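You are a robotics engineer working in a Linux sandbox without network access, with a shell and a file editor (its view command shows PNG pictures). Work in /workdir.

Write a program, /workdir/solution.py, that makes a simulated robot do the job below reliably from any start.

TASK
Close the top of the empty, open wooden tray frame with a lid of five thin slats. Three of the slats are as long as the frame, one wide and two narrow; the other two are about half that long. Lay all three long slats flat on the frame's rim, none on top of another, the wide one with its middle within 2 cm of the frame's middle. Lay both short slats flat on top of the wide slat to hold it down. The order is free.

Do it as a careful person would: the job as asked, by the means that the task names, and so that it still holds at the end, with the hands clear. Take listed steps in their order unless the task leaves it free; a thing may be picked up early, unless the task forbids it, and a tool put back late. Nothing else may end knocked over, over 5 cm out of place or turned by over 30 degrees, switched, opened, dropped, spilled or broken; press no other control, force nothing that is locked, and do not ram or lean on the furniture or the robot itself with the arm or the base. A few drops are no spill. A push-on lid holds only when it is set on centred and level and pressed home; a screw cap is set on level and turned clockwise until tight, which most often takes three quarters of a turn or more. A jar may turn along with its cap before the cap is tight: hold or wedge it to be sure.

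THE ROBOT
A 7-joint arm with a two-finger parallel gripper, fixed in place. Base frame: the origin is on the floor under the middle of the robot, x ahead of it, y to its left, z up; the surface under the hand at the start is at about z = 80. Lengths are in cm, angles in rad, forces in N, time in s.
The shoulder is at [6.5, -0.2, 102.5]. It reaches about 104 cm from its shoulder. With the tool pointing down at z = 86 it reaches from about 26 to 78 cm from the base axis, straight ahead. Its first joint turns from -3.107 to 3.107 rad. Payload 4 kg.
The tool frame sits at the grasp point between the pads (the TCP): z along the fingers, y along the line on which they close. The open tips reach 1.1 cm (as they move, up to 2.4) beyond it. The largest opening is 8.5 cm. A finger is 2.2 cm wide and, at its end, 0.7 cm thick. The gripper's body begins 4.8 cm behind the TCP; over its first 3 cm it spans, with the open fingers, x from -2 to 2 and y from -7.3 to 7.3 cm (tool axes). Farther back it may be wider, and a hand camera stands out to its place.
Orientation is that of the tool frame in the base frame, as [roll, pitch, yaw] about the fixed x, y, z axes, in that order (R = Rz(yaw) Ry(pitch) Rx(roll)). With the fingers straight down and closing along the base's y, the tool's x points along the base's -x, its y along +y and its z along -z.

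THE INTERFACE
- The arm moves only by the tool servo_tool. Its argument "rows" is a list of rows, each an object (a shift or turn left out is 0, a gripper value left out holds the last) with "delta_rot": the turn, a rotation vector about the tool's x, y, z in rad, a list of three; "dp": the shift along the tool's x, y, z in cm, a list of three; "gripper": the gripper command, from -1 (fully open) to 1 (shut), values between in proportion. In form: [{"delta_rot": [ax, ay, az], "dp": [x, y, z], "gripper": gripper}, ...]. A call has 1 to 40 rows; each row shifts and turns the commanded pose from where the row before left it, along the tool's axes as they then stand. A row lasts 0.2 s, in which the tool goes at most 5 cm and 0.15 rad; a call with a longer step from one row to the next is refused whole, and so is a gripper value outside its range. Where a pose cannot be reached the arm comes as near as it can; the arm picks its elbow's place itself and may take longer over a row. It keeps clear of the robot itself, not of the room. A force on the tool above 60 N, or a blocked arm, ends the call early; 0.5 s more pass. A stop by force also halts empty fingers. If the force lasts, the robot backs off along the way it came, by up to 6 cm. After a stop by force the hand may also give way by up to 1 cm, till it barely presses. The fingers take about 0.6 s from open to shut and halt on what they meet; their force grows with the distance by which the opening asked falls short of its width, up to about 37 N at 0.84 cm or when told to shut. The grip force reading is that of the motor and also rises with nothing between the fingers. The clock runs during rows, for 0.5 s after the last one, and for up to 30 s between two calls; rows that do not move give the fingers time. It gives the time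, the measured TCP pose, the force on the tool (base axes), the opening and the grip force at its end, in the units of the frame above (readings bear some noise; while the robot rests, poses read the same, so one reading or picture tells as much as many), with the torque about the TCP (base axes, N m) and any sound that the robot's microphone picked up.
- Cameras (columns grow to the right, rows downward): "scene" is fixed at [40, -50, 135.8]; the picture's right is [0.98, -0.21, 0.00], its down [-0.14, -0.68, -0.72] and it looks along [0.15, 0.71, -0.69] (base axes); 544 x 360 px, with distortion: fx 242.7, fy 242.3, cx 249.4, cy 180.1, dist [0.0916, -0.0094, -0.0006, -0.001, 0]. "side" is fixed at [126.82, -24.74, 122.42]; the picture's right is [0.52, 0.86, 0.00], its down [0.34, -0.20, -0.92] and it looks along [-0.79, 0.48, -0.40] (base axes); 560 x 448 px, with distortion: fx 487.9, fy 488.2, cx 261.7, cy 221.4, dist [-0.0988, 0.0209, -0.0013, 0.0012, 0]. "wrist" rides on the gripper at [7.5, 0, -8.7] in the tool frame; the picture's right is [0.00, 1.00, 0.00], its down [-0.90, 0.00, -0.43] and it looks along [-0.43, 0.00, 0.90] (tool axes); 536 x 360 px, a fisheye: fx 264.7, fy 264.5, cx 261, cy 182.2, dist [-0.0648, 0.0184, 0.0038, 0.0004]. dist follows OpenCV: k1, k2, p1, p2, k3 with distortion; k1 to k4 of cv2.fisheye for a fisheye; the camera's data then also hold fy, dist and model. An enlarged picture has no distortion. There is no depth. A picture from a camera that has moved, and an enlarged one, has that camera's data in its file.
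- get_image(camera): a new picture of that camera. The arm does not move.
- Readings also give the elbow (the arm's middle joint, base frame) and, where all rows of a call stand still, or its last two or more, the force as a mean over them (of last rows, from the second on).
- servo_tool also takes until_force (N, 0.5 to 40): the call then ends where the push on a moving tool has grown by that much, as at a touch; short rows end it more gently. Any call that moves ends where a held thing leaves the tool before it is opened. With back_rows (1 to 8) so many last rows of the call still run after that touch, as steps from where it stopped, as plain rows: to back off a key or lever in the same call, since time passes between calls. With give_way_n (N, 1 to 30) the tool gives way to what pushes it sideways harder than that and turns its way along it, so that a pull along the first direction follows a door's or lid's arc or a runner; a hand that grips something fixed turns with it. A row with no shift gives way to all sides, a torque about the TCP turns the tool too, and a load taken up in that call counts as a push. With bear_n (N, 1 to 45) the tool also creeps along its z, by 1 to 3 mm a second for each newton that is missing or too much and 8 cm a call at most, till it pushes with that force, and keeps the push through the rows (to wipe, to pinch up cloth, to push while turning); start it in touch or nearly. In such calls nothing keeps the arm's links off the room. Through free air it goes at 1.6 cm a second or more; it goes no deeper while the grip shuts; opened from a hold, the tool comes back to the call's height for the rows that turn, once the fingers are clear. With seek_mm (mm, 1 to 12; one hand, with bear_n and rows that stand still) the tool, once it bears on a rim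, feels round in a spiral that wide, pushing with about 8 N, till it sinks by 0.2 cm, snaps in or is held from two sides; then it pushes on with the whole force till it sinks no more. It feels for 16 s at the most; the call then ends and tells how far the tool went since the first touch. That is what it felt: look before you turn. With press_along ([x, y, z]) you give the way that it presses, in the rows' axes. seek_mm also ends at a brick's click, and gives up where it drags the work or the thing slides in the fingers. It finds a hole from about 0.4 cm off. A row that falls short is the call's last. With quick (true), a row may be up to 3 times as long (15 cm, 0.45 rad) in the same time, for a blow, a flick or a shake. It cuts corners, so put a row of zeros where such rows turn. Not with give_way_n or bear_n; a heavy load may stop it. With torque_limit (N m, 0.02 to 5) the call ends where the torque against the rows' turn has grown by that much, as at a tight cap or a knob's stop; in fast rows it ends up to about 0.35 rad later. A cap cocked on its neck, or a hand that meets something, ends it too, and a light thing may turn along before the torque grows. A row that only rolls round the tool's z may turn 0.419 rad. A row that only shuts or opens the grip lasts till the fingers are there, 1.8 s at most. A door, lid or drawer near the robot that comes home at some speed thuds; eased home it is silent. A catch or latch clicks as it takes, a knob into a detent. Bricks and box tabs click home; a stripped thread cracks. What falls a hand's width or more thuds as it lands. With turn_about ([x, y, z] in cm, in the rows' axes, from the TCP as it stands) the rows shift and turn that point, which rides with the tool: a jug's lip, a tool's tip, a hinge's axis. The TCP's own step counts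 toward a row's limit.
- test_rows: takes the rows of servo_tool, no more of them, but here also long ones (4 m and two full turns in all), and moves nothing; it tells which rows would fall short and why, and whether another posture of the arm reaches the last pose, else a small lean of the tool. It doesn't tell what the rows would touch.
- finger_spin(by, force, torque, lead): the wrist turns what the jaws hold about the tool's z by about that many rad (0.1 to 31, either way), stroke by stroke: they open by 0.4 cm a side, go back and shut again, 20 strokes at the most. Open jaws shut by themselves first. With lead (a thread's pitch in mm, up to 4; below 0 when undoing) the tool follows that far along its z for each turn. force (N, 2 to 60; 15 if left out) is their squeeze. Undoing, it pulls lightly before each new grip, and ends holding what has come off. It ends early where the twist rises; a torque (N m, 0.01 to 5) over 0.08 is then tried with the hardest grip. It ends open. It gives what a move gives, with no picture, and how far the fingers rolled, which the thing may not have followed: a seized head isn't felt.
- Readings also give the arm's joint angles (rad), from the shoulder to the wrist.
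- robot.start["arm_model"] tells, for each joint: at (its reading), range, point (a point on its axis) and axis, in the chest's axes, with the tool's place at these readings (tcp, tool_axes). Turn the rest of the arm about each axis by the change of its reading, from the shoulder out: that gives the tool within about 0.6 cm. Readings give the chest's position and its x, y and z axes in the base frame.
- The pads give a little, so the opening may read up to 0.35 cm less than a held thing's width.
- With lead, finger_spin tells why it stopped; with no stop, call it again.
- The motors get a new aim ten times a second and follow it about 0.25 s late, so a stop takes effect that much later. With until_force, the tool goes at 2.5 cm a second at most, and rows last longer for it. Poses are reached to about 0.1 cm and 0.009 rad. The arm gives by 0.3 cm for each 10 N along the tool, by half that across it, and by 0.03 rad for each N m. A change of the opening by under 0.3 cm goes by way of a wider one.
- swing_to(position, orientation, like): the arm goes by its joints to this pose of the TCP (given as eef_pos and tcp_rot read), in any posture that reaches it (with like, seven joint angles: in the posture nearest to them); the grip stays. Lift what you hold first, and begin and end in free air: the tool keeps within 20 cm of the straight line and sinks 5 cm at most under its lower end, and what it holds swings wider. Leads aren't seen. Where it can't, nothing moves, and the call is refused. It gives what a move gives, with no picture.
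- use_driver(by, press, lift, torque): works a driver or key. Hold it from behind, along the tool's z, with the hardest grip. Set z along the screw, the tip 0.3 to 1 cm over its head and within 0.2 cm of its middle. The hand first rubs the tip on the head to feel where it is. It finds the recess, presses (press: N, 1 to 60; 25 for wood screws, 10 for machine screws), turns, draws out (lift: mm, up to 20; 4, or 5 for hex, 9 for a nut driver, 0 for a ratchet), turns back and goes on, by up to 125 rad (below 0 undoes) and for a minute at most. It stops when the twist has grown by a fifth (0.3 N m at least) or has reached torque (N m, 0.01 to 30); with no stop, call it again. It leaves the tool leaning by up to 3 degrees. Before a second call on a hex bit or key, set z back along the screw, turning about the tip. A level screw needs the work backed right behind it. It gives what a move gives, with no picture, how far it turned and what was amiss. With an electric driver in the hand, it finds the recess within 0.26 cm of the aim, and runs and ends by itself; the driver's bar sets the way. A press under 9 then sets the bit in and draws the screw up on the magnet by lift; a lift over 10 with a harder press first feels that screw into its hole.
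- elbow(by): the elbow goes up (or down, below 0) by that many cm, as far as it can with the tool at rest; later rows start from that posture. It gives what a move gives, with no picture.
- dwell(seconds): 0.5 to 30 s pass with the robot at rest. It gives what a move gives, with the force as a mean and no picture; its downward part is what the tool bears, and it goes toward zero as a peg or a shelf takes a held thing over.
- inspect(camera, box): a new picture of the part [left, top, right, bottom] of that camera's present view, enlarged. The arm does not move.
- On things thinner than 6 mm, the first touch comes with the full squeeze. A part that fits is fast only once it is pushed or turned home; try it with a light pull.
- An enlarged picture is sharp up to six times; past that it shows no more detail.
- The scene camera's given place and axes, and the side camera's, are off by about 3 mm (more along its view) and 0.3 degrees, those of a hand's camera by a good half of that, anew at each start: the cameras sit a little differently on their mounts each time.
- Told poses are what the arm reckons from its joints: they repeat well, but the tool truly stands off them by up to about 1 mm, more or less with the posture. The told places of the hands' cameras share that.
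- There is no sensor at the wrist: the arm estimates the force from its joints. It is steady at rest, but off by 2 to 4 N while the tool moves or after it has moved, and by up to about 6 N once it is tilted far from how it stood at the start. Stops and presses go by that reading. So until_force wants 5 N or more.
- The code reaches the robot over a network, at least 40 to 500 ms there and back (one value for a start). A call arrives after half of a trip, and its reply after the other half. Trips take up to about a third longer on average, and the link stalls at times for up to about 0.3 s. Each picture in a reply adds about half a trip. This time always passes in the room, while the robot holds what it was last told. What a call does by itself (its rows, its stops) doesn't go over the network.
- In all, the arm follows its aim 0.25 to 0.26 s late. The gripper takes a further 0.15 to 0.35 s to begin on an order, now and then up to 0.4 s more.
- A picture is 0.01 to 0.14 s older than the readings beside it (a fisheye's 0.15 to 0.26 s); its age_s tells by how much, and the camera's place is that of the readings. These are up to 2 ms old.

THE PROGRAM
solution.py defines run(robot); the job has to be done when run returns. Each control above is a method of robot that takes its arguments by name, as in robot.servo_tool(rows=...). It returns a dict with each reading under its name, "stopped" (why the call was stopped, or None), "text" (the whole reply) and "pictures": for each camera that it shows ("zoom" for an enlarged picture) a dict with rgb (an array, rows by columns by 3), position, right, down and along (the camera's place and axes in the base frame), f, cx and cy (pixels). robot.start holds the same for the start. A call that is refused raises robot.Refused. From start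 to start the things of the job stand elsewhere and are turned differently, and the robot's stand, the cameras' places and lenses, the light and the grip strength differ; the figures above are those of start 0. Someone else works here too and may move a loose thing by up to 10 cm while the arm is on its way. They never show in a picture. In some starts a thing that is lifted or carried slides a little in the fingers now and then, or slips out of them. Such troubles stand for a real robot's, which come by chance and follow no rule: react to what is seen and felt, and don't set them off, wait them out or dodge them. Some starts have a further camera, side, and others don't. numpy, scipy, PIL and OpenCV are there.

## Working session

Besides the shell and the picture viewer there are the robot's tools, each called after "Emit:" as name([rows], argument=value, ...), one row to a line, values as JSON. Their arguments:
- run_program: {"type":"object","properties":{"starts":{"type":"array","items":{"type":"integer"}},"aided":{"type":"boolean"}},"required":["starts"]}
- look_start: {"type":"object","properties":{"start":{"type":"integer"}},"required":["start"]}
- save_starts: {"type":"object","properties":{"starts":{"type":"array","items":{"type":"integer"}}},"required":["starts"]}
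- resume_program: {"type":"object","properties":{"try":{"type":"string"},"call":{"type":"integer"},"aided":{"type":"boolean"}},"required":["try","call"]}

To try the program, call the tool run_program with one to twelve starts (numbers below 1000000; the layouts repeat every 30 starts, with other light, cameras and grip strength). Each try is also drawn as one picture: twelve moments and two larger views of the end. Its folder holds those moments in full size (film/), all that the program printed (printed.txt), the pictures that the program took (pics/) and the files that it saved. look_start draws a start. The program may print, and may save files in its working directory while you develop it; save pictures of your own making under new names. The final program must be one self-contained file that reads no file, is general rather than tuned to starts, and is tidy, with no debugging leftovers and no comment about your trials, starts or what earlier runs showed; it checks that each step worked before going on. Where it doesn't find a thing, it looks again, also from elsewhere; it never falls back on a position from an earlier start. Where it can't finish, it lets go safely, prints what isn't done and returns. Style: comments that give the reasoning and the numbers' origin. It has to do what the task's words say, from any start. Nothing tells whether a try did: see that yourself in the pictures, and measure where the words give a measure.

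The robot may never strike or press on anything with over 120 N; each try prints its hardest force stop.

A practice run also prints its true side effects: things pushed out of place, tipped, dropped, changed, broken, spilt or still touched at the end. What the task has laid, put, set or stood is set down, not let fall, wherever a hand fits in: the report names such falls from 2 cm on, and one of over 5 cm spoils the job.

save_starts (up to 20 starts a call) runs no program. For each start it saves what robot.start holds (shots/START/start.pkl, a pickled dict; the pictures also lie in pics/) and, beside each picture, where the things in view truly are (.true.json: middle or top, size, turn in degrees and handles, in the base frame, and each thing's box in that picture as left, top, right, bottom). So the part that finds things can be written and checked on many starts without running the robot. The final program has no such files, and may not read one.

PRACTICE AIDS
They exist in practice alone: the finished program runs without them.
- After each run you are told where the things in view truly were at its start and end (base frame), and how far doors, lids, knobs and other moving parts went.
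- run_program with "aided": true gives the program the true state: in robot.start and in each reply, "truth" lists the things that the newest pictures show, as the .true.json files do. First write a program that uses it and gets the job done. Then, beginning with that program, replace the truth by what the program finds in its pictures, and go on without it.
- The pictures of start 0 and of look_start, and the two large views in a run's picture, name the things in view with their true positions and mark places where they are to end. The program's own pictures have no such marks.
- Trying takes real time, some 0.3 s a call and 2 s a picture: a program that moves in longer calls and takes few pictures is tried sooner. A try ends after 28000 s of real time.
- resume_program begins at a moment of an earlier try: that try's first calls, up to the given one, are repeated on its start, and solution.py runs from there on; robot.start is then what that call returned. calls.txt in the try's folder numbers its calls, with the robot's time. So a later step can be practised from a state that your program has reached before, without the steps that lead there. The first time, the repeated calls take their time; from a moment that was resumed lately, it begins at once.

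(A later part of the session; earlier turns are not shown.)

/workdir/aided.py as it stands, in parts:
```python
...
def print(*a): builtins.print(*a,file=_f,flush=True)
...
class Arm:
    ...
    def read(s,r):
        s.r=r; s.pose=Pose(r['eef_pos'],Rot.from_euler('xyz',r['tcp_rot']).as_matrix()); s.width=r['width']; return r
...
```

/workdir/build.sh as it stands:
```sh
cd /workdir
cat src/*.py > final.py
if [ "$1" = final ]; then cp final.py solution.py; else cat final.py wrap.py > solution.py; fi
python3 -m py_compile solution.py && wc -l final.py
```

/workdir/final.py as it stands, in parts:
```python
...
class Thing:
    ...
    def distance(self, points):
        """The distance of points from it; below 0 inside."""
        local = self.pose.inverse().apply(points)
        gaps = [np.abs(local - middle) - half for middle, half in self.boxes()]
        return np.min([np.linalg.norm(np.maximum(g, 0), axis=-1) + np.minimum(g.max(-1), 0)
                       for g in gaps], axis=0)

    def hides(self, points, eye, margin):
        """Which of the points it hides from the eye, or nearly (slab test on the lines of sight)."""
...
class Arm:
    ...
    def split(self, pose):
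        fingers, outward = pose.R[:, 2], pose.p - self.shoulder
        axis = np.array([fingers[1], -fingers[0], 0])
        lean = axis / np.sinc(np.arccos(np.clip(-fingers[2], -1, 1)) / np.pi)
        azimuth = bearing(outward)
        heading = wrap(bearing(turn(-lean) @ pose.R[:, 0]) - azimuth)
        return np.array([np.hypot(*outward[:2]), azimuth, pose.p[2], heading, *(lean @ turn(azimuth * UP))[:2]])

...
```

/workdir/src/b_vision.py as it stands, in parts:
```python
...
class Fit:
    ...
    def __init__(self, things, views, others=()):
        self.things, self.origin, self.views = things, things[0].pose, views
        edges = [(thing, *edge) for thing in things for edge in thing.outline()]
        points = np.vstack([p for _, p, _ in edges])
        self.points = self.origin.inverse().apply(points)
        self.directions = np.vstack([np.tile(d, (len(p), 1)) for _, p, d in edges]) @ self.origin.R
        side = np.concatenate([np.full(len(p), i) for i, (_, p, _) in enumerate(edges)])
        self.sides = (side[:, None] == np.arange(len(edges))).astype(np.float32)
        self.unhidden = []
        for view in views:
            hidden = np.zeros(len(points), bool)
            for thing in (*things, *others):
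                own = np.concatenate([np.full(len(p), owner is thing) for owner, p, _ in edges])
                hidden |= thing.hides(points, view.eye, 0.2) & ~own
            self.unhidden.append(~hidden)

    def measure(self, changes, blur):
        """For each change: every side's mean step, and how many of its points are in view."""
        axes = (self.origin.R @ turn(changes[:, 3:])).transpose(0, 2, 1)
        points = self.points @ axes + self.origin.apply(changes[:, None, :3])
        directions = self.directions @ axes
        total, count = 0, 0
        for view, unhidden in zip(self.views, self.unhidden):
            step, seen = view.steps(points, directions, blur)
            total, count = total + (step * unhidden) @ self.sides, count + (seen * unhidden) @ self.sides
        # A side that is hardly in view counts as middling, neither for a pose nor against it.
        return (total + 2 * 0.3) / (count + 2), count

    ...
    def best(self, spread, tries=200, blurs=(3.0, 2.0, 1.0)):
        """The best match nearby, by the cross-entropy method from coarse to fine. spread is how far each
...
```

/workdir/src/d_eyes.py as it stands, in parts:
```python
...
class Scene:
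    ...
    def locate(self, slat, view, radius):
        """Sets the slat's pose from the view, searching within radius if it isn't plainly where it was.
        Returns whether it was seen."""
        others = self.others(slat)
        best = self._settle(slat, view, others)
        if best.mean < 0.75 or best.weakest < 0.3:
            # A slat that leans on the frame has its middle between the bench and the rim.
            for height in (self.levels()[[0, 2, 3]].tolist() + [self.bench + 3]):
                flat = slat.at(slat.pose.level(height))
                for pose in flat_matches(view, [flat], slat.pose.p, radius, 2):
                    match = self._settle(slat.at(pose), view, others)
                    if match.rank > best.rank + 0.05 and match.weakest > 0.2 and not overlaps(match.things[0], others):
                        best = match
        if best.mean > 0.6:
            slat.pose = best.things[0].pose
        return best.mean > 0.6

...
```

```bash
cd /workdir && wc -l src/*.py && grep -v '   #' runs/008_start1/trace.txt | grep -v PIC
```

```text
  165 src/a_geometry.py
  189 src/b_vision.py
  119 src/c_arm.py
  192 src/d_eyes.py
  196 src/e_hand.py
  195 src/f_job.py
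 1056 total
   24 SURVEY frame [41.39 39.28 82.3 ] q 0.91/0.83 n88
   24 SURVEY wide [19.81 59.45 80.6 ] q 0.90/0.87 n88
   24 SURVEY short [30.18 22.63 80.6 ] q 0.90/0.85 n88
   24 SURVEY narrow [50.98  4.26 80.6 ] q 0.90/0.84 n88
   24 SURVEY short [19.11 32.86 80.6 ] q 0.89/0.83 n88
   24 SURVEY narrow [68.61 11.38 80.6 ] q 0.85/0.68 n88
   36   FOLLOW True 1 old 0.83 new 0.85 [-0.01 -0.03] q 0.85/0.62 n2 err [ 0.05 -0.03  0.  ] -0.4 tilt 0/0
   42   FOLLOW True 1 old 0.86 new 0.87 [-0.03  0.01] q 0.87/0.59 n2 err [ 0.08 -0.02  0.  ] -0.3 tilt 0/0
   42 CALIB True [ 0.07  0.   -0.19] 80.0 err [ 0.06 -0.02  0.  ] -0.4 tilt 0/0
   42 LAY narrow (0, 5.2)
   46   LOCATE narrow True [50.96  4.16 80.6 ] q 0.91/0.82 n3 err [0.01 0.06 0.  ] 0.3 tilt 0/0
   46   GRASP tilt 0 x 0.0 roll 0 open 6.4 h -0.8 stretch 46.4
   48   CONFIRM True q 0.93/0.84 n1 err [0.14 0.05 0.  ] 0.2 tilt 0/0
   58   FOLLOW False 1 old 0.76 new 0.84 [-0.08  0.05] (best 0.84/0.78) n2 err [-0.06  0.02  0.  ] -0.4 tilt 0/0
   58   SET roll 0 [44.81 43.16 86.99]
   67   FOLLOW False 1 old 0.88 new 0.88 [-0.01  0.02] (best 0.88/0.69) n2 err [-0.06  0.02  0.  ] -0.4 tilt 0/0
   67   LOCATE narrow True [45.   43.12 85.2 ] q 0.87/0.74 n3 err [-0.01  0.02 -0.  ] 0.1 tilt 0/0
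   67 LID [ 0.17  0.1  -0.01]
   67 LAY wide (0, 0)
   74   LOCATE wide True [19.7  59.39 80.6 ] q 0.88/0.76 n3 err [-0.01  0.01  0.  ] -0.2 tilt 0/0
   74   GRASP tilt 0 x 0.0 roll 0 open 7.8 h 1.0 stretch 61.9
   76   CONFIRM True q 0.89/0.79 n1 err [-0.18  0.05  0.  ] -0.2 tilt 0/0
   88   FOLLOW False 2 old 0.77 new 0.79 [-0.03 -0.  ] (best 0.79/0.61) n2 err [-0.06  0.02  0.  ] -0.4 tilt 0/0
   88   SET roll 0 [40.12 37.83 86.77]
   97   FOLLOW False 2 old 0.83 new 0.83 [-0.02 -0.04] (best 0.83/0.18) n2 err [-0.06  0.02  0.  ] -0.4 tilt 0/0
   97   LOCATE wide True [40.16 37.85 85.2 ] q 0.88/0.61 n3 err [-0.06  0.01 -0.  ] -0.3 tilt 0/0
   97   LOCATE narrow True [45.   43.07 85.2 ] q 0.87/0.72 n3 err [ 0.02 -0.02 -0.  ] 0.0 tilt 0/0
   97 LID [ 0.2   0.06 -0.01] [ 0.02 -1.86  0.  ]
   97 SLIDE wide [0.66 0.75 0.  ] 1.86 7.5
  112   FOLLOW False 2 old 0.67 new 0.79 [0.12 0.09] (best 0.79/0.54) n2 err [-0.06  0.02  0.  ] -0.4 tilt 0/0
  112   LOCATE wide True [41.33 39.13 85.2 ] q 0.72/0.50 n27 err [ 0.06 -0.18 -0.  ] 0.5 tilt 0/0
  112   LOCATE narrow True [45.12 43.19 85.2 ] q 0.72/0.69 n27 err [ 0.03  0.15 -0.  ] 0.2 tilt 0/0
  112 LID [ 0.21  0.24 -0.01] [ 0.05 -0.13 -0.  ]
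  112 LAY narrow (0, -5.2)
  122   LOCATE narrow True [68.49 11.56 80.6 ] q 0.86/0.55 n3 err [ 0.06 -0.    0.  ] -0.4 tilt 0/0
  122   GRASP tilt 0 x 0.0 roll 0 open 6.4 h -1.5 stretch 64.5
  124   CONFIRM True q 0.84/0.51 n1 err [ 0.17 -0.02  0.  ] -0.5 tilt 0/0
  132 RECOVER narrow
  134   LOCATE narrow True [63.86 17.67 80.6 ] q 0.87/0.77 n27 err [-0.02  0.04  0.  ] -0.0 tilt 0/0
  143   LOCATE narrow True [63.88 17.71 80.6 ] q 0.88/0.78 n3 err [0.02 0.02 0.  ] 0.1 tilt 0/0
  148   FOLLOW False 3 old 0.77 new 0.77 [-0.02 -0.  ] (best 0.77/0.45) n2 err [-0.06  0.02  0.  ] -0.4 tilt 0/0
  148   LOCATE narrow True [45.1 43.2 85.2] q 0.73/0.71 n27 err [ 0.01  0.14 -0.  ] 0.1 tilt 0/0
  148   LOCATE wide True [41.29 39.16 85.2 ] q 0.71/0.48 n27 err [ 0.01 -0.18  0.  ] 0.5 tilt 0/0
  148 LID [ 0.19  0.23 -0.01] [ 0.   -0.12 -0.  ]
  148 LAY narrow (0, -5.2)
  160   LOCATE narrow True [63.9  17.72 80.6 ] q 0.87/0.77 n3 err [ 0.02 -0.    0.  ] -0.0 tilt 0/0
  160   GRASP tilt 0 x 2.0 roll 0 open 6.4 h 1.5 stretch 61.6
  162   CONFIRM True q 0.90/0.84 n1 err [-0.02  0.05  0.  ] 0.0 tilt 0/0
  172 RECOVER narrow
  173   LOCATE narrow True [56.66 22.79 80.6 ] q 0.90/0.83 n27 err [ 0.02 -0.06  0.  ] 0.0 tilt 0/0
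  178   LOCATE narrow True [56.64 22.78 80.6 ] q 0.88/0.77 n3 err [-0.   -0.04  0.  ] 0.0 tilt 0/0
  183   FOLLOW False 3 old 0.77 new 0.77 [ 0.01 -0.02] (best 0.77/0.50) n2 err [-0.06  0.02  0.  ] -0.4 tilt 0/0
  183   LOCATE narrow True [45.08 43.2  85.2 ] q 0.74/0.70 n27 err [-0.01  0.13 -0.  ] 0.0 tilt 0/0
  183   LOCATE wide True [41.31 39.15 85.2 ] q 0.72/0.50 n27 err [ 0.04 -0.17 -0.  ] 0.3 tilt 0/0
  183 LID [ 0.17  0.21 -0.01] [ 0.03 -0.12 -0.01]
  183 LAY narrow (0, -5.2)
  194   LOCATE narrow True [56.64 22.73 80.6 ] q 0.87/0.76 n3 err [-0.05 -0.07  0.  ] -0.0 tilt 0/0
  194   GRASP tilt 0 x 0.0 roll 0 open 6.4 h 0.8 stretch 56.6
  196   CONFIRM True q 0.88/0.74 n1 err [-0.07 -0.03  0.  ] 0.1 tilt 0/0
  206   FOLLOW False 3 old 0.66 new 0.68 [-0.   -0.04] (best 0.68/0.64) n5 err [-0.06  0.02  0.  ] -0.4 tilt 0/0
  206   SET roll 6 [36.88 34.15 87.02]
  216   FOLLOW False 3 old 0.75 new 0.75 [ 0.   -0.02] (best 0.75/0.52) n2 err [-0.06  0.02  0.  ] -0.4 tilt 0/0
  216   LOCATE narrow True [37.13 34.33 85.2 ] q 0.88/0.72 n3 err [ 0.    0.04 -0.  ] -0.3 tilt 0/0
  216   LOCATE narrow True [45.07 43.2  85.2 ] q 0.75/0.69 n27 err [-0.01  0.12 -0.  ] 0.0 tilt 0/0
  216   LOCATE wide True [41.29 39.14 85.2 ] q 0.76/0.53 n3 err [ 0.03 -0.19 -0.  ] 0.3 tilt 0/0
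  216 LID [ 0.17  0.2  -0.01] [ 0.02 -0.13 -0.01] [ 0.07 -1.3   0.  ]
  216 SLIDE narrow [0.66 0.75 0.  ] 1.3 7.5
  233   FOLLOW False 3 old 0.41 new 0.47 [ 0.1 -0. ] (best 0.47/-0.58) n5 err [-0.06  0.02  0.  ] -0.4 tilt 0/0
  233   LOCATE narrow True [37.92 35.17 85.2 ] q 0.72/0.63 n27 err [ 0.03 -0.15 -0.  ] -0.8 tilt 0/0
  233   LOCATE narrow True [45.15 43.23 85.2 ] q 0.73/0.69 n27 err [0.02 0.06 0.  ] -0.6 tilt 0/0
  233 LID [ 0.21  0.28 -0.  ] [ 0.02 -0.13 -0.01] [ 0.11 -0.15 -0.01]
  233 LAY short (-6.7, 0)
  244   LOCATE short True [19.1  32.73 80.6 ] q 0.89/0.80 n3 err [-0.08 -0.06  0.  ] 0.2 tilt 0/0
  244   GRASP tilt 0 x 0.0 roll 0 open 6.4 h -1.6 stretch 36.9
  246   CONFIRM True q 0.88/0.75 n1 err [ 0.03 -0.04  0.  ] 0.2 tilt 0/0
  257   FOLLOW False 4 old 0.19 new 0.57 [-0.08  0.21] (best 0.61/0.40) n5 err [-0.06  0.02  0.  ] -0.4 tilt 0/0
  257   SET roll 0 [36.26 43.58 88.11]
  272   FOLLOW False 4 old 0.49 new 0.50 [-0.01  0.01] (best 0.55/-0.69) n5 err [-0.06  0.02  0.  ] -0.4 tilt 0/0
  272   LOCATE short True [36.24 43.67 86.4 ] q 0.84/0.78 n3 err [-0.09  0.01 -0.  ] -0.2 tilt 0/0
  272   LOCATE narrow True [45.14 43.23 85.2 ] q 0.76/0.70 n3 err [ 0.01  0.05 -0.  ] -0.5 tilt 0/0
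  272   LOCATE narrow True [37.89 35.22 85.2 ] q 0.73/0.65 n27 err [-0.03 -0.13 -0.  ] -0.7 tilt 0/0
  272 LID [ 0.2   0.27 -0.  ] [ 0.02 -0.13 -0.01] [ 0.05 -0.13 -0.01] [-0.07  0.06  0.  ]
  272 LAY short (6.7, 0)
  282   LOCATE short True [30.21 22.55 80.6 ] q 0.90/0.85 n3 err [-0.04 -0.02  0.  ] 0.5 tilt 0/0
  282   GRASP tilt 0 x 0.0 roll 0 open 6.4 h 0.6 stretch 34.8
  284   CONFIRM True q 0.89/0.80 n1 err [-0.09  0.04  0.  ] 0.5 tilt 0/0
  295   FOLLOW False 5 old 0.54 new 0.55 [0.01 0.01] (best 0.54/0.33) n5 err [-0.06  0.02  0.  ] -0.4 tilt 0/0
  295   SET roll 0 [46.31 34.72 88.16]
  305   FOLLOW False 5 old 0.53 new 0.53 [ 0.02 -0.01] (best 0.53/-0.70) n5 err [-0.06  0.02  0.  ] -0.4 tilt 0/0
  305   LOCATE short True [46.3  34.71 86.4 ] q 0.88/0.86 n3 err [ 0.06 -0.06 -0.  ] -0.2 tilt 0/0
  305   LOCATE narrow True [45.12 43.2  85.2 ] q 0.81/0.74 n3 err [0.01 0.01 0.  ] -0.7 tilt 0/0
  305   LOCATE narrow True [37.91 35.21 85.2 ] q 0.76/0.67 n3 err [-0.01 -0.13 -0.  ] -0.6 tilt 0/0
  305   LOCATE short True [36.29 43.65 86.4 ] q 0.85/0.78 n3 err [-0.04  0.03  0.  ] -0.0 tilt 0/0
  305 LID [ 0.2   0.24 -0.01] [ 0.02 -0.13 -0.01] [ 0.07 -0.12 -0.  ] [-0.02  0.07  0.01] [-0.   -0.01  0.  ]
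```

View /workdir/runs/008_start1/film.png

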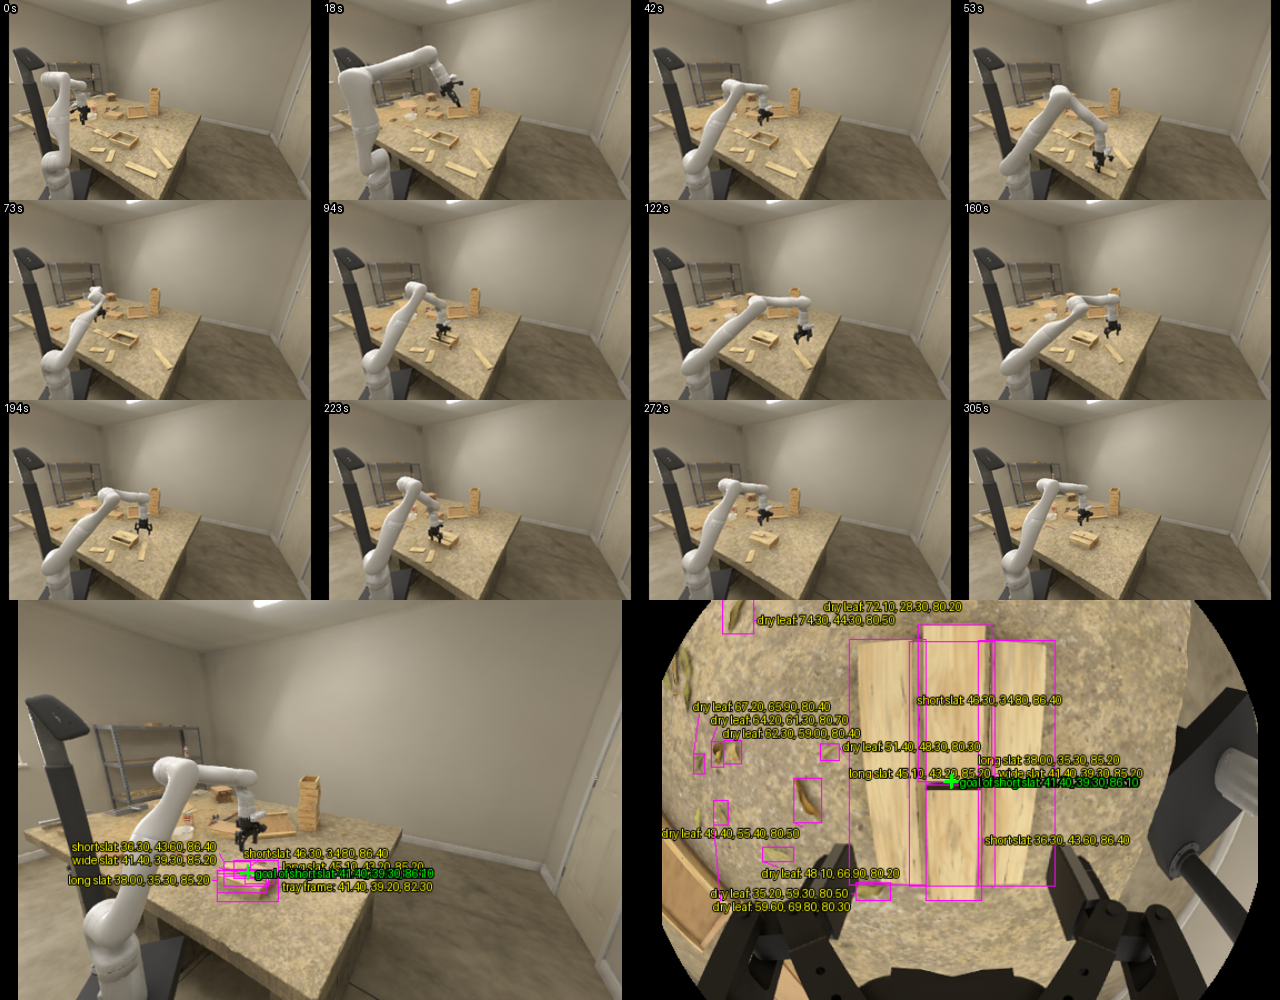

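```bash
cd /workdir && python3 - <<'E'
b=open('src/b_vision.py').read()
old=b[b.index("        self.unhidden = []\n"):b.index("    def measure(")]
new='''        foreign = {thing: np.concatenate([np.full(len(p), owner is not thing) for owner, p, _ in edges])
                   for thing in (*things, *others)}
        # Where two parts of the body meet there is a seam rather than an edge.
        seams = np.any([foreign[thing] & (thing.distance(points) < 0.5) for thing in things], axis=0)
        self.unhidden = [~seams & ~np.any([foreign[thing] & thing.hides(points, view.eye, 0.2) for thing in foreign], axis=0)
                         for view in views]

'''
b=b.replace(old,new); open('src/b_vision.py','w').write(b)
d=open('src/d_eyes.py').read()
d=d.replace("if best.mean < 0.75 or best.weakest < 0.3:","if best.mean < 0.68 or best.weakest < 0.3:")
open('src/d_eyes.py','w').write(d)
E
cat > score.py <<'E'
# judge runs from the logged truth (aided runs) and summarise traces
import sys,glob,pickle,re,numpy as np
for d in sorted(glob.glob(f'runs/{sys.argv[1]}_*'),key=lambda s:int(s.split('start')[1])):
    tr=open(d+'/trace.txt').read().split('\n')
    c=lambda k:sum(k in l for l in tr)
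    mins=lambda k:min([(float(m.group(1)),float(m.group(2))) for l in tr if k in l for m in [re.search(r'(?:q|best) (-?[\d.]+)/(-?[\d.]+)',l)] if m] or [(0,0)])
    print(d[5:],'lay',c('LAY'),'slide',c('SLIDE'),'rec',c('RECOVER'),'BAD',c('BAD'),'confF',c('CONFIRM False'),'locF',len([l for l in tr if 'LOCATE' in l and 'False' in l]),'follow',c('FOLLOW True')-2,'surveys',c('survey'),
      'minq loc',mins('LOCATE'),'conf',mins('CONFIRM'),'foll',mins('FOLLOW'),'surv',mins('SURVEY'))
E
sh build.sh
```

```text
1055 final.py
```

Emit:
run_program(starts=[8,13,21,25,27,12,11,24,7,3], aided=true)

```text
start 8: the program ran to its end; ended at 296 s after 135 calls; force stops 0; side effects: none; picture: runs/009_start8/film.png
truly, at the start (base frame, cm): long slat middle [85.4, 17.4, 80.6], turned -89.0 degrees; tray frame middle [61.2, 37.8, 82.3], turned 133.0 degrees; long slat middle [68.8, 0.6, 80.6], turned 31.0 degrees; wide slat middle [24.2, 47.9, 80.6], turned 135.0 degrees; short slat middle [57.9, 11.7, 80.6], turned 154.0 degrees; short slat middle [48.5, 49.6, 80.6], turned 35.0 degrees; dry leaf middle [45.9, 62.8, 80.5], turned 71.0 degrees
truly, at the end (base frame, cm): long slat middle [57.3, 34.3, 85.2], turned 133.0 degrees; tray frame middle [61.2, 37.8, 82.3], turned 132.0 degrees; long slat middle [65.2, 41.4, 85.2], turned -47.0 degrees; wide slat middle [61.2, 37.9, 85.2], turned 133.0 degrees; short slat middle [57.9, 11.7, 80.6], turned 154.0 degrees; short slat middle [48.5, 49.6, 80.6], turned 35.0 degrees; dry leaf middle [62.0, 51.8, 80.3], turned 78.0 degrees; dry leaf middle [82.7, 31.8, 80.2], turned 66.0 degrees; dry leaf middle [60.1, 58.9, 80.5], turned -16.0 degrees; dry leaf middle [84.9, 47.8, 80.5], turned 106.0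 degrees; dry leaf middle [45.9, 62.8, 80.5], turned 71.0 degrees; dry leaf middle [72.9, 62.5, 80.4], turned -178.0 degrees; dry leaf middle [74.8, 64.9, 80.7], turned -78.0 degrees; dry leaf middle [58.7, 70.5, 80.2], turned 36.0 degrees; dry leaf middle [85.3, 63.3, 80.4], turned -55.0 degrees
Setback with a wide slat: the fingers missed the slat
Setback with a wide slat: the fingers missed the slat
Not finished, as a narrow slat has fallen where the hand can't take it. Slats not laid: wide, short, short.

start 13: the program ran to its end; ended at 249 s after 126 calls; force stops 0; side effects: none; picture: runs/009_start13/film.png
truly, at the start (base frame, cm): long slat middle [87.8, 20.8, 80.6], turned -45.0 degrees; tray frame middle [51.8, 27.9, 82.3], turned 152.0 degrees; long slat middle [63.5, -8.1, 80.6], turned -22.0 degrees; wide slat middle [35.2, 68.4, 80.6], turned 135.0 degrees; short slat middle [25.9, 22.6, 80.6], turned 138.0 degrees; short slat middle [17.0, 36.3, 80.6], turned -161.0 degrees; dry leaf middle [58.4, 41.2, 80.3], turned 78.0 degrees; dry leaf middle [79.2, 21.2, 80.2], turned 66.0 degrees; dry leaf middle [56.5, 48.3, 80.5], turned -16.0 degrees
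truly, at the end (base frame, cm): long slat middle [49.5, 23.2, 85.2], turned -28.0 degrees; tray frame middle [51.8, 27.9, 82.3], turned 152.0 degrees; long slat middle [54.2, 32.7, 85.2], turned -28.0 degrees; wide slat middle [51.8, 28.0, 85.2], turned -28.0 degrees; short slat middle [57.7, 24.6, 86.4], turned -28.0 degrees; short slat middle [45.8, 30.8, 86.4], turned 153.0 degrees; dry leaf middle [58.4, 41.2, 80.3], turned 78.0 degrees; dry leaf middle [56.5, 48.3, 80.5], turned -16.0 degrees; dry leaf middle [79.2, 21.2, 80.2], turned 66.0 degrees; dry leaf middle [42.3, 52.2, 80.5], turned 71.0 degrees; dry leaf middle [69.4, 51.9, 80.4], turned -178.0 degrees; dry leaf middle [81.4, 37.2, 80.5], turned 106.0 degrees; dry leaf middle [71.3, 54.3, 80.7], turned -78.0 degrees; dry leaf middle [55.2, 59.8, 80.2], turned 36.0 degrees; dry leaf middle [66.6, 62.7, 80.3], turned 164.0 degrees; dry leaf middle [74.3, 58.9, 80.4], turned 82.0 degrees
Setback with a short slat: the slat slipped out of the fingers
The lid is laid.

start 21: the program ran to its end; ended at 326 s after 168 calls; force stops 0; side effects: none; picture: runs/009_start21/film.png
truly, at the start (base frame, cm): long slat middle [87.3, 17.8, 80.6], turned 75.0 degrees; tray frame middle [50.2, 36.1, 82.3], turned 135.0 degrees; long slat middle [62.2, 7.1, 80.6], turned 135.0 degrees; wide slat middle [26.8, 69.7, 80.6], turned 135.0 degrees; short slat middle [51.9, 2.7, 80.6], turned -119.0 degrees; short slat middle [35.2, 25.3, 80.6], turned 149.0 degrees; dry leaf middle [42.3, 59.3, 80.5], turned 71.0 degrees; dry leaf middle [46.9, 62.2, 80.2], turned 70.0 degrees; dry leaf middle [58.4, 48.3, 80.3], turned 78.0 degrees; dry leaf middle [56.5, 55.4, 80.5], turned -16.0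 degrees
truly, at the end (base frame, cm): long slat middle [46.7, 32.1, 85.2], turned -45.0 degrees; tray frame middle [50.2, 36.1, 82.3], turned 135.0 degrees; long slat middle [54.1, 39.8, 85.2], turned 135.0 degrees; wide slat middle [50.4, 36.0, 85.2], turned -45.0 degrees; short slat middle [55.0, 31.1, 86.4], turned 135.0 degrees; short slat middle [45.3, 40.6, 86.4], turned -45.0 degrees; dry leaf middle [58.4, 48.3, 80.3], turned 78.0 degrees; dry leaf middle [56.5, 55.4, 80.5], turned -16.0 degrees; dry leaf middle [42.3, 59.3, 80.5], turned 71.0 degrees; dry leaf middle [46.9, 62.2, 80.2], turned 70.0 degrees; dry leaf middle [79.2, 28.3, 80.2], turned 66.0 degrees; dry leaf middle [69.4, 59.0, 80.4], turned -178.0 degrees; dry leaf middle [81.4, 44.3, 80.5], turned 106.0 degrees; dry leaf middle [55.2, 66.9, 80.2], turned 36.0 degrees; dry leaf middle [71.3, 61.3, 80.7], turned -78.0 degrees; dry leaf middle [66.6, 69.8, 80.3], turned 164.0 degrees
Setback with a wide slat: the slat slipped out of the fingers
Setback with a wide slat: the slat slipped out of the fingers
Setback with a short slat: the slat slipped out of the fingers
Setback with a short slat: the slat slipped out of the fingers
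The lid is laid.

start 25: the program ran to its end; ended at 1397 s after 552 calls; force stops 0; side effects: none; picture: runs/009_start25/film.png
truly, at the start (base frame, cm): long slat middle [87.3, 16.0, 80.6], turned -107.0 degrees; tray frame middle [64.1, 29.7, 82.3], turned 57.0 degrees; long slat middle [65.3, -7.4, 80.6], turned 100.0 degrees; wide slat middle [25.4, 71.9, 80.6], turned 135.0 degrees; short slat middle [43.9, 11.8, 80.6], turned -99.0 degrees; short slat middle [51.5, 41.6, 80.6], turned -158.0 degrees
truly, at the end (base frame, cm): long slat middle [59.5, 32.7, 85.2], turned -123.0 degrees; tray frame middle [64.1, 29.7, 82.3], turned 57.0 degrees; long slat middle [68.6, 27.2, 85.2], turned -123.0 degrees; wide slat middle [64.0, 29.9, 85.2], turned 57.0 degrees; short slat middle [60.2, 24.4, 86.4], turned -123.0 degrees; short slat middle [67.4, 35.7, 86.4], turned -123.0 degrees
Setback with a short slat: the arm fell short of a pose
Setback with a short slat: the arm fell short of a pose
Setback with a short slat: the arm fell short of a pose
Setback with a short slat: the arm fell short of a pose
Setback with a short slat: the arm fell short of a pose
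Setback with a short slat: the arm fell short of a pose
Setback with a short slat: the arm fell short of a pose
Setback with a short slat: the arm fell short of a pose
Setback with a short slat: the arm fell short of a pose
Setback with a short slat: the arm fell short of a pose
Setback with a short slat: the arm fell short of a pose
Setback with a short slat: the arm fell short of a pose
Setback with a short slat: the arm fell short of a pose
Setback with a short slat: the arm fell short of a pose
Setback with a short slat: the arm fell short of a pose
Setback with a short slat: the arm fell short of a pose
Setback with a short slat: the arm fell short of a pose
Setback with a short slat: the arm fell short of a pose
Setback with a short slat: the arm fell short of a pose
Setback with a short slat: the arm fell short of a pose
Setback with a short slat: the arm fell short of a pose
Setback with a short slat: the arm fell short of a pose
Setback with a short slat: the arm fell short of a pose
Setback with a short slat: the arm fell short of a pose
Not finished, as too many setbacks. Slats not laid: narrow, wide, short, short.

start 27: the program ran to its end; ended at 261 s after 122 calls; force stops 0; side effects: none; picture: runs/009_start27/film.png
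truly, at the start (base frame, cm): long slat middle [70.5, -58.9, 80.6], turned 173.0 degrees; tray frame middle [61.0, -15.0, 82.3], turned 90.0 degrees; long slat middle [44.2, -51.4, 80.6], turned -164.0 degrees; wide slat middle [46.4, 33.1, 80.6], turned 90.0 degrees; short slat middle [37.7, -17.2, 80.6], turned -155.0 degrees; short slat middle [40.8, 10.9, 80.6], turned 140.0 degrees; dry leaf middle [71.8, 7.0, 80.5], turned 26.0 degrees; dry leaf middle [75.5, -12.2, 80.3], turned 33.0 degrees; dry leaf middle [79.1, -5.8, 80.5], turned -61.0 degrees; dry leaf middle [86.3, 3.3, 80.2], turned -9.0 degrees; dry leaf middle [90.8, -12.3, 80.4], turned 137.0 degrees; pencil middle [63.0, 40.0, 80.4], turned 93.0 degrees
truly, at the end (base frame, cm): long slat middle [55.8, -14.8, 85.2], turned 90.0 degrees; tray frame middle [61.0, -15.0, 82.3], turned 90.0 degrees; long slat middle [66.4, -15.0, 85.2], turned 90.0 degrees; wide slat middle [61.1, -14.7, 85.2], turned -90.0 degrees; short slat middle [60.9, -21.5, 86.4], turned 90.0 degrees; short slat middle [60.9, -8.2, 86.4], turned 90.0 degrees; dry leaf middle [75.5, -12.2, 80.3], turned 33.0 degrees; dry leaf middle [79.1, -5.8, 80.5], turned -61.0 degrees; dry leaf middle [71.8, 7.0, 80.5], turned 26.0 degrees; dry leaf middle [76.0, -41.0, 80.2], turned 21.0 degrees; dry leaf middle [90.8, -12.3, 80.4], turned 137.0 degrees; dry leaf middle [88.9, -31.2, 80.5], turned 61.0 degrees; dry leaf middle [86.3, 3.3, 80.2], turned -9.0 degrees; dry leaf middle [93.8, -12.0, 80.7], turned -123.0 degrees; dry leaf middle [96.4, -2.8, 80.3], turned 119.0 degrees; dry leaf middle [99.2, -10.9, 80.4], turned 37.0 degrees
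Setback with a wide slat: the slat slipped out of the fingers
The lid is laid.

start 12: the program ran to its end; ended at 219 s after 99 calls; force stops 0; side effects: none; picture: runs/009_start12/film.png
truly, at the start (base frame, cm): long slat middle [79.5, 12.4, 80.6], turned -36.0 degrees; tray frame middle [50.2, 36.1, 82.3], turned 135.0 degrees; long slat middle [58.5, 9.7, 80.6], turned 142.0 degrees; wide slat middle [34.4, 73.0, 80.6], turned 135.0 degrees; short slat middle [51.9, -0.6, 80.6], turned -61.0 degrees; short slat middle [25.2, 36.2, 80.6], turned 58.0 degrees; dry leaf middle [79.2, 28.3, 80.2], turned 66.0 degrees
truly, at the end (base frame, cm): long slat middle [46.4, 32.2, 85.2], turned -45.0 degrees; tray frame middle [50.2, 36.1, 82.3], turned 135.0 degrees; long slat middle [54.0, 39.7, 85.2], turned 135.0 degrees; wide slat middle [50.2, 36.0, 85.2], turned -45.0 degrees; short slat middle [54.7, 31.1, 86.4], turned -45.0 degrees; short slat middle [45.0, 40.7, 86.4], turned 135.0 degrees; dry leaf middle [58.4, 48.3, 80.3], turned 78.0 degrees; dry leaf middle [56.5, 55.4, 80.5], turned -16.0 degrees; dry leaf middle [42.3, 59.3, 80.5], turned 71.0 degrees; dry leaf middle [79.2, 28.3, 80.2], turned 66.0 degrees; dry leaf middle [69.4, 59.0, 80.4], turned -178.0 degrees; dry leaf middle [81.4, 44.3, 80.5], turned 106.0 degrees; dry leaf middle [55.2, 66.9, 80.2], turned 36.0 degrees; dry leaf middle [71.3, 61.3, 80.7], turned -78.0 degrees; dry leaf middle [66.6, 69.8, 80.3], turned 164.0 degrees; dry leaf middle [74.3, 65.9, 80.4], turned 82.0 degrees
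The lid is laid.

start 11: the program ran to its end; ended at 468 s after 181 calls; force stops 0; side effects: none; picture: runs/009_start11/film.png
truly, at the start (base frame, cm): long slat middle [91.3, 19.0, 80.6], turned 58.0 degrees; tray frame middle [53.7, 39.6, 82.3], turned 135.0 degrees; long slat middle [63.5, 4.7, 80.6], turned 174.0 degrees; wide slat middle [14.1, 44.5, 80.6], turned 135.0 degrees; short slat middle [53.0, 18.3, 80.6], turned 62.0 degrees; short slat middle [32.8, 34.1, 80.6], turned -120.0 degrees; dry leaf middle [45.9, 62.8, 80.5], turned 71.0 degrees; dry leaf middle [62.0, 51.8, 80.3], turned 78.0 degrees
truly, at the end (base frame, cm): long slat middle [91.3, 19.0, 80.6], turned 58.0 degrees; tray frame middle [53.7, 39.6, 82.3], turned 135.0 degrees; long slat middle [57.5, 43.2, 85.2], turned 135.0 degrees; wide slat middle [53.8, 39.5, 85.2], turned -45.0 degrees; short slat middle [53.0, 18.3, 80.6], turned 62.0 degrees; short slat middle [32.8, 34.1, 80.6], turned -120.0 degrees; dry leaf middle [62.0, 51.8, 80.3], turned 78.0 degrees; dry leaf middle [60.1, 58.9, 80.5], turned -16.0 degrees; dry leaf middle [45.9, 62.8, 80.5], turned 71.0 degrees; dry leaf middle [82.7, 31.8, 80.2], turned 66.0 degrees; dry leaf middle [72.9, 62.5, 80.4], turned -178.0 degrees; dry leaf middle [84.9, 47.8, 80.5], turned 106.0 degrees; dry leaf middle [58.7, 70.5, 80.2], turned 36.0 degrees; dry leaf middle [74.8, 64.9, 80.7], turned -78.0 degrees; dry leaf middle [70.2, 73.3, 80.3], turned 164.0 degrees; dry leaf middle [77.8, 69.5, 80.4], turned 82.0 degrees
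Setback with a wide slat: the arm fell short of a pose
Setback with a wide slat: the arm fell short of a pose
Setback with a wide slat: the arm fell short of a pose
Setback with a wide slat: the arm fell short of a pose
Setback with a wide slat: the arm fell short of a pose
Setback with a wide slat: the arm fell short of a pose
Setback with a wide slat: the arm fell short of a pose
Setback with a wide slat: the arm fell short of a pose
Not finished, as a wide slat has fallen where the hand can't take it. Slats not laid: wide, narrow, short, short.

start 24: the program ran to its end; ended at 214 s after 106 calls; force stops 0; side effects: none; picture: runs/009_start24/film.png
truly, at the start (base frame, cm): long slat middle [87.3, 18.8, 80.6], turned 141.0 degrees; tray frame middle [61.9, 37.5, 82.3], turned 41.0 degrees; long slat middle [62.6, 10.0, 80.6], turned 88.0 degrees; wide slat middle [20.4, 53.9, 80.6], turned 135.0 degrees; short slat middle [39.0, 26.2, 80.6], turned 45.0 degrees; short slat middle [46.2, 16.8, 80.6], turned 66.0 degrees; dry leaf middle [45.9, 62.8, 80.5], turned 71.0 degrees
truly, at the end (base frame, cm): long slat middle [58.5, 41.5, 85.2], turned -139.0 degrees; tray frame middle [61.9, 37.5, 82.3], turned 41.0 degrees; long slat middle [65.5, 33.6, 85.2], turned 41.0 degrees; wide slat middle [62.2, 37.7, 85.2], turned 41.0 degrees; short slat middle [66.9, 42.1, 86.4], turned 41.0 degrees; short slat middle [56.7, 33.4, 86.4], turned 41.0 degrees; dry leaf middle [62.0, 51.8, 80.3], turned 78.0 degrees; dry leaf middle [60.1, 58.9, 80.5], turned -16.0 degrees; dry leaf middle [82.7, 31.8, 80.2], turned 66.0 degrees; dry leaf middle [84.9, 47.8, 80.5], turned 106.0 degrees; dry leaf middle [72.9, 62.5, 80.4], turned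 -178.0 degrees; dry leaf middle [74.8, 64.9, 80.7], turned -78.0 degrees; dry leaf middle [45.9, 62.8, 80.5], turned 71.0 degrees; dry leaf middle [50.4, 65.7, 80.2], turned 70.0 degrees; dry leaf middle [58.7, 70.5, 80.2], turned 36.0 degrees; dry leaf middle [85.3, 63.3, 80.4], turned -55.0 degrees
The lid is laid.

start 7: the program ran to its end; ended at 462 s after 185 calls; force stops 0; side effects: none; picture: runs/009_start7/film.png
truly, at the start (base frame, cm): long slat middle [77.6, 14.8, 80.6], turned -126.0 degrees; tray frame middle [50.2, 36.1, 82.3], turned 135.0 degrees; long slat middle [62.2, 2.4, 80.6], turned 138.0 degrees; wide slat middle [14.4, 63.9, 80.6], turned 135.0 degrees; short slat middle [51.5, -0.2, 80.6], turned 135.0 degrees; short slat middle [16.9, 38.7, 80.6], turned -105.0 degrees
truly, at the end (base frame, cm): long slat middle [46.6, 32.4, 85.2], turned 135.0 degrees; tray frame middle [50.2, 36.1, 82.3], turned 135.0 degrees; long slat middle [54.1, 39.8, 85.2], turned 135.0 degrees; wide slat middle [50.5, 36.0, 85.2], turned -45.0 degrees; short slat middle [54.8, 31.1, 86.4], turned 135.0 degrees; short slat middle [45.5, 40.7, 86.4], turned -45.0 degrees; dry leaf middle [58.4, 48.3, 80.3], turned 78.0 degrees; dry leaf middle [56.5, 55.4, 80.5], turned -16.0 degrees; dry leaf middle [42.3, 59.3, 80.5], turned 71.0 degrees; dry leaf middle [46.9, 62.2, 80.2], turned 70.0 degrees; dry leaf middle [79.2, 28.3, 80.2], turned 66.0 degrees; dry leaf middle [69.4, 59.0, 80.4], turned -178.0 degrees; dry leaf middle [81.4, 44.3, 80.5], turned 106.0 degrees; dry leaf middle [55.2, 66.9, 80.2], turned 36.0 degrees; dry leaf middle [71.3, 61.3, 80.7], turned -78.0 degrees; dry leaf middle [66.6, 69.8, 80.3],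 turned 164.0 degrees
Setback with a wide slat: the arm fell short of a pose
Setback with a wide slat: the arm fell short of a pose
Setback with a wide slat: the arm fell short of a pose
Setback with a wide slat: the arm fell short of a pose
Setback with a wide slat: the arm fell short of a pose
The lid is laid.

start 3: the program ran to its end; ended at 291 s after 146 calls; force stops 0; side effects: none; picture: runs/009_start3/film.png
truly, at the start (base frame, cm): long slat middle [82.0, 7.8, 80.6], turned -137.0 degrees; tray frame middle [49.5, 33.9, 82.3], turned -35.0 degrees; long slat middle [53.0, -7.1, 80.6], turned 154.0 degrees; wide slat middle [0.1, 44.8, 80.6], turned 135.0 degrees; short slat middle [39.7, 11.0, 80.6], turned -30.0 degrees; short slat middle [25.4, 31.7, 80.6], turned 86.0 degrees; dry leaf middle [75.6, 24.7, 80.2], turned 66.0 degrees; dry leaf middle [54.9, 44.7, 80.3], turned 78.0 degrees; dry leaf middle [53.0, 51.9, 80.5], turned -16.0 degrees; dry leaf middle [77.8, 40.8, 80.5], turned 106.0 degrees
truly, at the end (base frame, cm): long slat middle [47.9, 31.4, 85.2], turned 150.0 degrees; tray frame middle [49.5, 33.9, 82.3], turned -35.0 degrees; long slat middle [56.9, 47.0, 80.9], turned 147.0 degrees; wide slat middle [50.9, 35.9, 85.2], turned -30.0 degrees; short slat middle [39.7, 11.0, 80.6], turned -30.0 degrees; short slat middle [34.4, 38.2, 80.6], turned 64.0 degrees; dry leaf middle [53.9, 53.2, 80.5], turned -39.0 degrees; dry leaf middle [38.8, 55.8, 80.5], turned 71.0 degrees; dry leaf middle [75.6, 24.7, 80.2], turned 66.0 degrees; dry leaf middle [65.9, 55.4, 80.4], turned -178.0 degrees
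Setback with a short slat: the slat slipped out of the fingers
Setback with a short slat: the slat slipped out of the fingers
Setback with a narrow slat: stopped in row 1: the held thing left the tool; the commanded pose is now the measured one
Setback with a narrow slat: stopped in row 3: the held thing left the tool; the commanded pose is now the measured one
Not finished, as a wide slat is not to be found. Slats not laid: narrow, wide, narrow, short, short.
```

```bash
cd /workdir && python3 score.py 009; echo ---8; grep -v '   #' runs/009_start8/trace.txt | tail -42 | cut -c1-170; echo ---11; grep -n -m1 -B14 RECOVER runs/009_start11/trace.txt | cut -c1-260
```

```text
009_start3 lay 5 slide 2 rec 4 BAD 15 confF 1 locF 8 follow 0 surveys 4 minq loc (0.6, 0.19) conf (0.54, 0.3) foll (0.19, -0.05) surv (0.81, 0.43)
009_start7 lay 5 slide 2 rec 5 BAD 0 confF 0 locF 11 follow 0 surveys 29 minq loc (0.59, 0.33) conf (0.83, 0.51) foll (0.45, 0.34) surv (0.73, 0.29)
009_start8 lay 6 slide 3 rec 2 BAD 14 confF 4 locF 0 follow 0 surveys 4 minq loc (0.66, 0.08) conf (0.41, 0.15) foll (0.46, 0.04) surv (0.84, 0.69)
009_start11 lay 3 slide 1 rec 8 BAD 4 confF 0 locF 18 follow 0 surveys 44 minq loc (0.63, 0.32) conf (0.91, 0.78) foll (0.61, 0.18) surv (0.77, 0.22)
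009_start12 lay 5 slide 1 rec 0 BAD 0 confF 0 locF 0 follow 0 surveys 4 minq loc (0.69, 0.37) conf (0.86, 0.69) foll (0.22, 0.04) surv (0.76, 0.27)
009_start13 lay 6 slide 2 rec 1 BAD 1 confF 1 locF 0 follow 0 surveys 4 minq loc (0.72, 0.66) conf (0.15, 0.08) foll (0.26, 0.08) surv (0.79, 0.7)
009_start21 lay 9 slide 2 rec 4 BAD 1 confF 1 locF 0 follow 0 surveys 4 minq loc (0.63, 0.45) conf (0.08, -0.05) foll (0.49, 0.33) surv (0.82, 0.52)
009_start24 lay 5 slide 2 rec 0 BAD 0 confF 0 locF 0 follow 0 surveys 4 minq loc (0.65, 0.41) conf (0.86, 0.65) foll (0.53, 0.09) surv (0.83, 0.21)
009_start25 lay 5 slide 2 rec 23 BAD 70 confF 0 locF 71 follow 0 surveys 128 minq loc (0.0, 0.0) conf (0.87, 0.68) foll (0.38, 0.03) surv (0.6, 0.09)
009_start27 lay 6 slide 2 rec 1 BAD 1 confF 0 locF 0 follow 0 surveys 4 minq loc (0.66, 0.41) conf (0.83, 0.37) foll (0.3, 0.06) surv (0.71, -0.06)
---8
  193   FOLLOW False 2 old 0.83 new 0.83 [-0.02 -0.01] (best 0.83/0.38) n2 err [-0.04 -0.01  0.  ] 0.7 tilt 0/0
  193   LOCATE wide True [59.63 36.56 85.2 ] q 0.82/0.28 n27 err [ 0.05 -0.   -0.  ] 0.4 tilt 0/0
  193   LOCATE narrow True [64.92 41.22 85.2 ] q 0.84/0.56 n3 err [-0.    0.02 -0.  ] 0.2 tilt 0/0
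  193 LID [ 0.04 -0.14 -0.01] [-0.12 -1.99 -0.  ]
  193 SLIDE wide [0.74 0.68 0.  ] 1.99 7.5
  211   PIC 30 check_lid
  211   FOLLOW False 2 old 0.58 new 0.64 [0.25 0.24] (best 0.64/0.15) n5 err [-0.04 -0.01  0.  ] 0.7 tilt 0/0
  211   LOCATE wide True [60.98 37.82 85.2 ] q 0.68/0.25 n27 err [-0.02 -0.14 -0.  ] -0.0 tilt 0/0
  211   LOCATE narrow True [65.22 41.47 85.2 ] q 0.69/0.57 n3 err [0.03 0.13 0.  ] -0.0 tilt 0/0
  211 LID [0.06 0.25 0.01] [-0.13 -0.14  0.01]
  211 LAY narrow (0, -5.2)
  221   PIC 31 find
  221   LOCATE narrow True [85.39 17.35 80.6 ] q 0.88/0.73 n3 err [-0.05  0.01  0.  ] -0.3 tilt 0/0
  221   GRASP None
  221   GRASP None
  221   GRASP tilt 20 x -0.8 roll 8 open 6.4 h 1.4 stretch 71.9
  221 SLIDE narrow [-1.   -0.01  0.  ] 5 7.5
  240   PIC 32 find
  240   LOCATE narrow True [80.39 17.26 80.6 ] q 0.86/0.72 n3 err [-0.04  0.01  0.  ] -0.3 tilt 0/0
  240   GRASP tilt 10 x -0.4 roll 8 open 6.4 h 1.4 stretch 71.6
  243   PIC 33 pick
  243   CONFIRM True q 0.86/0.61 n1 err [0.01 0.01 0.  ] -0.2 tilt 0/0
  256   PIC 34 lay
  256   FOLLOW False 3 old 0.70 new 0.73 [-0.01 -0.08] (best 0.73/0.58) n2 err [-0.04 -0.01  0.  ] 0.7 tilt 0/0
  256   SET roll 6 [55.89 33.47 87.3 ]
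  266   PIC 35 check_lid
  266   FOLLOW False 3 old 0.75 new 0.75 [ 0.02 -0.01] (best 0.75/0.26) n2 err [-0.04 -0.01  0.  ] 0.7 tilt 0/0
  266   LOCATE narrow True [56.43 33.37 85.2 ] q 0.79/0.16 n27 err [ 0.12 -0.07 -0.  ] 0.5 tilt 0/0
  266   LOCATE narrow True [65.23 41.47 85.2 ] q 0.71/0.58 n3 err [ 0.03  0.14 -0.  ] -0.1 tilt 0/0
  266   LOCATE wide True [61.   37.81 85.2 ] q 0.72/0.24 n27 err [-0.   -0.13 -0.  ] 0.0 tilt 0/0
  266 LID [0.06 0.26 0.  ] [-0.11 -0.13  0.01] [ 0.06 -1.3  -0.  ]
  266 SLIDE narrow [0.74 0.68 0.  ] 1.3 7.5
  287   PIC 36 check_lid
  287   FOLLOW False 3 old 0.39 new 0.46 [0.18 0.2 ] (best 0.46/0.04) n5 err [-0.04 -0.01  0.  ] 0.7 tilt 0/0
  287   LOCATE narrow True [57.22 34.02 84.33] q 0.66/0.08 n27 err [ 0.14 -0.26 -0.87] -0.1 tilt 1/0 BAD
  287   LOCATE narrow True [65.31 41.56 85.2 ] q 0.71/0.63 n3 err [-0.04  0.19 -0.  ] -0.6 tilt 0/0
  287   LOCATE wide True [61.13 37.9  85.47] q 0.68/0.39 n27 err [-0.06 -0.12  0.25] -0.2 tilt 15/0
  287 LID [ 0.06  0.38 -0.  ] [inf inf inf] [inf inf inf]
  287 PUTBACK narrow
  296   PIC 37 find
  296   LOCATE narrow True [57.31 34.23 85.2 ] q 0.71/0.03 n27 err [ 0.06 -0.04 -0.  ] -0.7 tilt 0/0
  296   GRASP None
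---11
86-  120     #54 rows 6  p [ 53.35  37.29 111.2 ] w 8.53 F [-0.8, -0.1, -0.2] q [ 0.7  0.7  0.2  0.6 -0.1  1.8 -1.4] 
87-  120   PIC 16 find
88-  120   LOCATE wide False [53.71 39.45 85.2 ] (best 0.66/0.33) n27 err [-0.03 -0.09 -0.  ] -0.5 tilt 0/0
89-  130     #56 rows 25  p [ 15.65  43.02 127.93] w 8.53 F [-0.4, -0.7, 0.4] q [ 0.5  0.1 -1.   1.2  0.1  1.5 -0.1] 
90-  130   PIC 17 survey
91-  133     #58 rows 10  p [ 38.23  30.07 127.97] w 8.53 F [-0.6, -1.4, 0.2] q [ 0.1  0.1 -0.7  1.2  0.1  1.5 -0. ] 
92-  133   PIC 18 survey
93-  136     #60 rows 10  p [ 49.56   6.57 127.96] w 8.53 F [0.6, -0.3, 0.9] q [-0.2  0.  -0.3  1.2  0.   1.5 -0. ] 
94-  136   PIC 19 survey
95-  140     #62 rows 10  p [ 45.59 -19.14 127.97] w 8.53 F [-0.6, -0.3, 0.4] q [-0.5  0.  -0.   1.2  0.   1.5  0. ] 
96-  140   PIC 20 survey
97-  143     #64 rows 10  p [ 27.85 -38.17 127.9 ] w 8.53 F [0.5, -0.7, 0.2] q [-0.8  0.   0.3  1.2 -0.   1.5  0. ] 
98-  143   PIC 21 survey
99-  152     #66 rows 40  p [  3.    43.95 128.17] w 8.53 F [0.8, -1.2, 1.0] q [ 0.5  0.2 -1.5  1.1  0.4  1.5 -0.3]  out of reach, approached as far as the arm can: row 35 (row 35: the arm would meet the robot's body; short by 3.2 cm and 0.07 rad)
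100:  152 RECOVER wide
```

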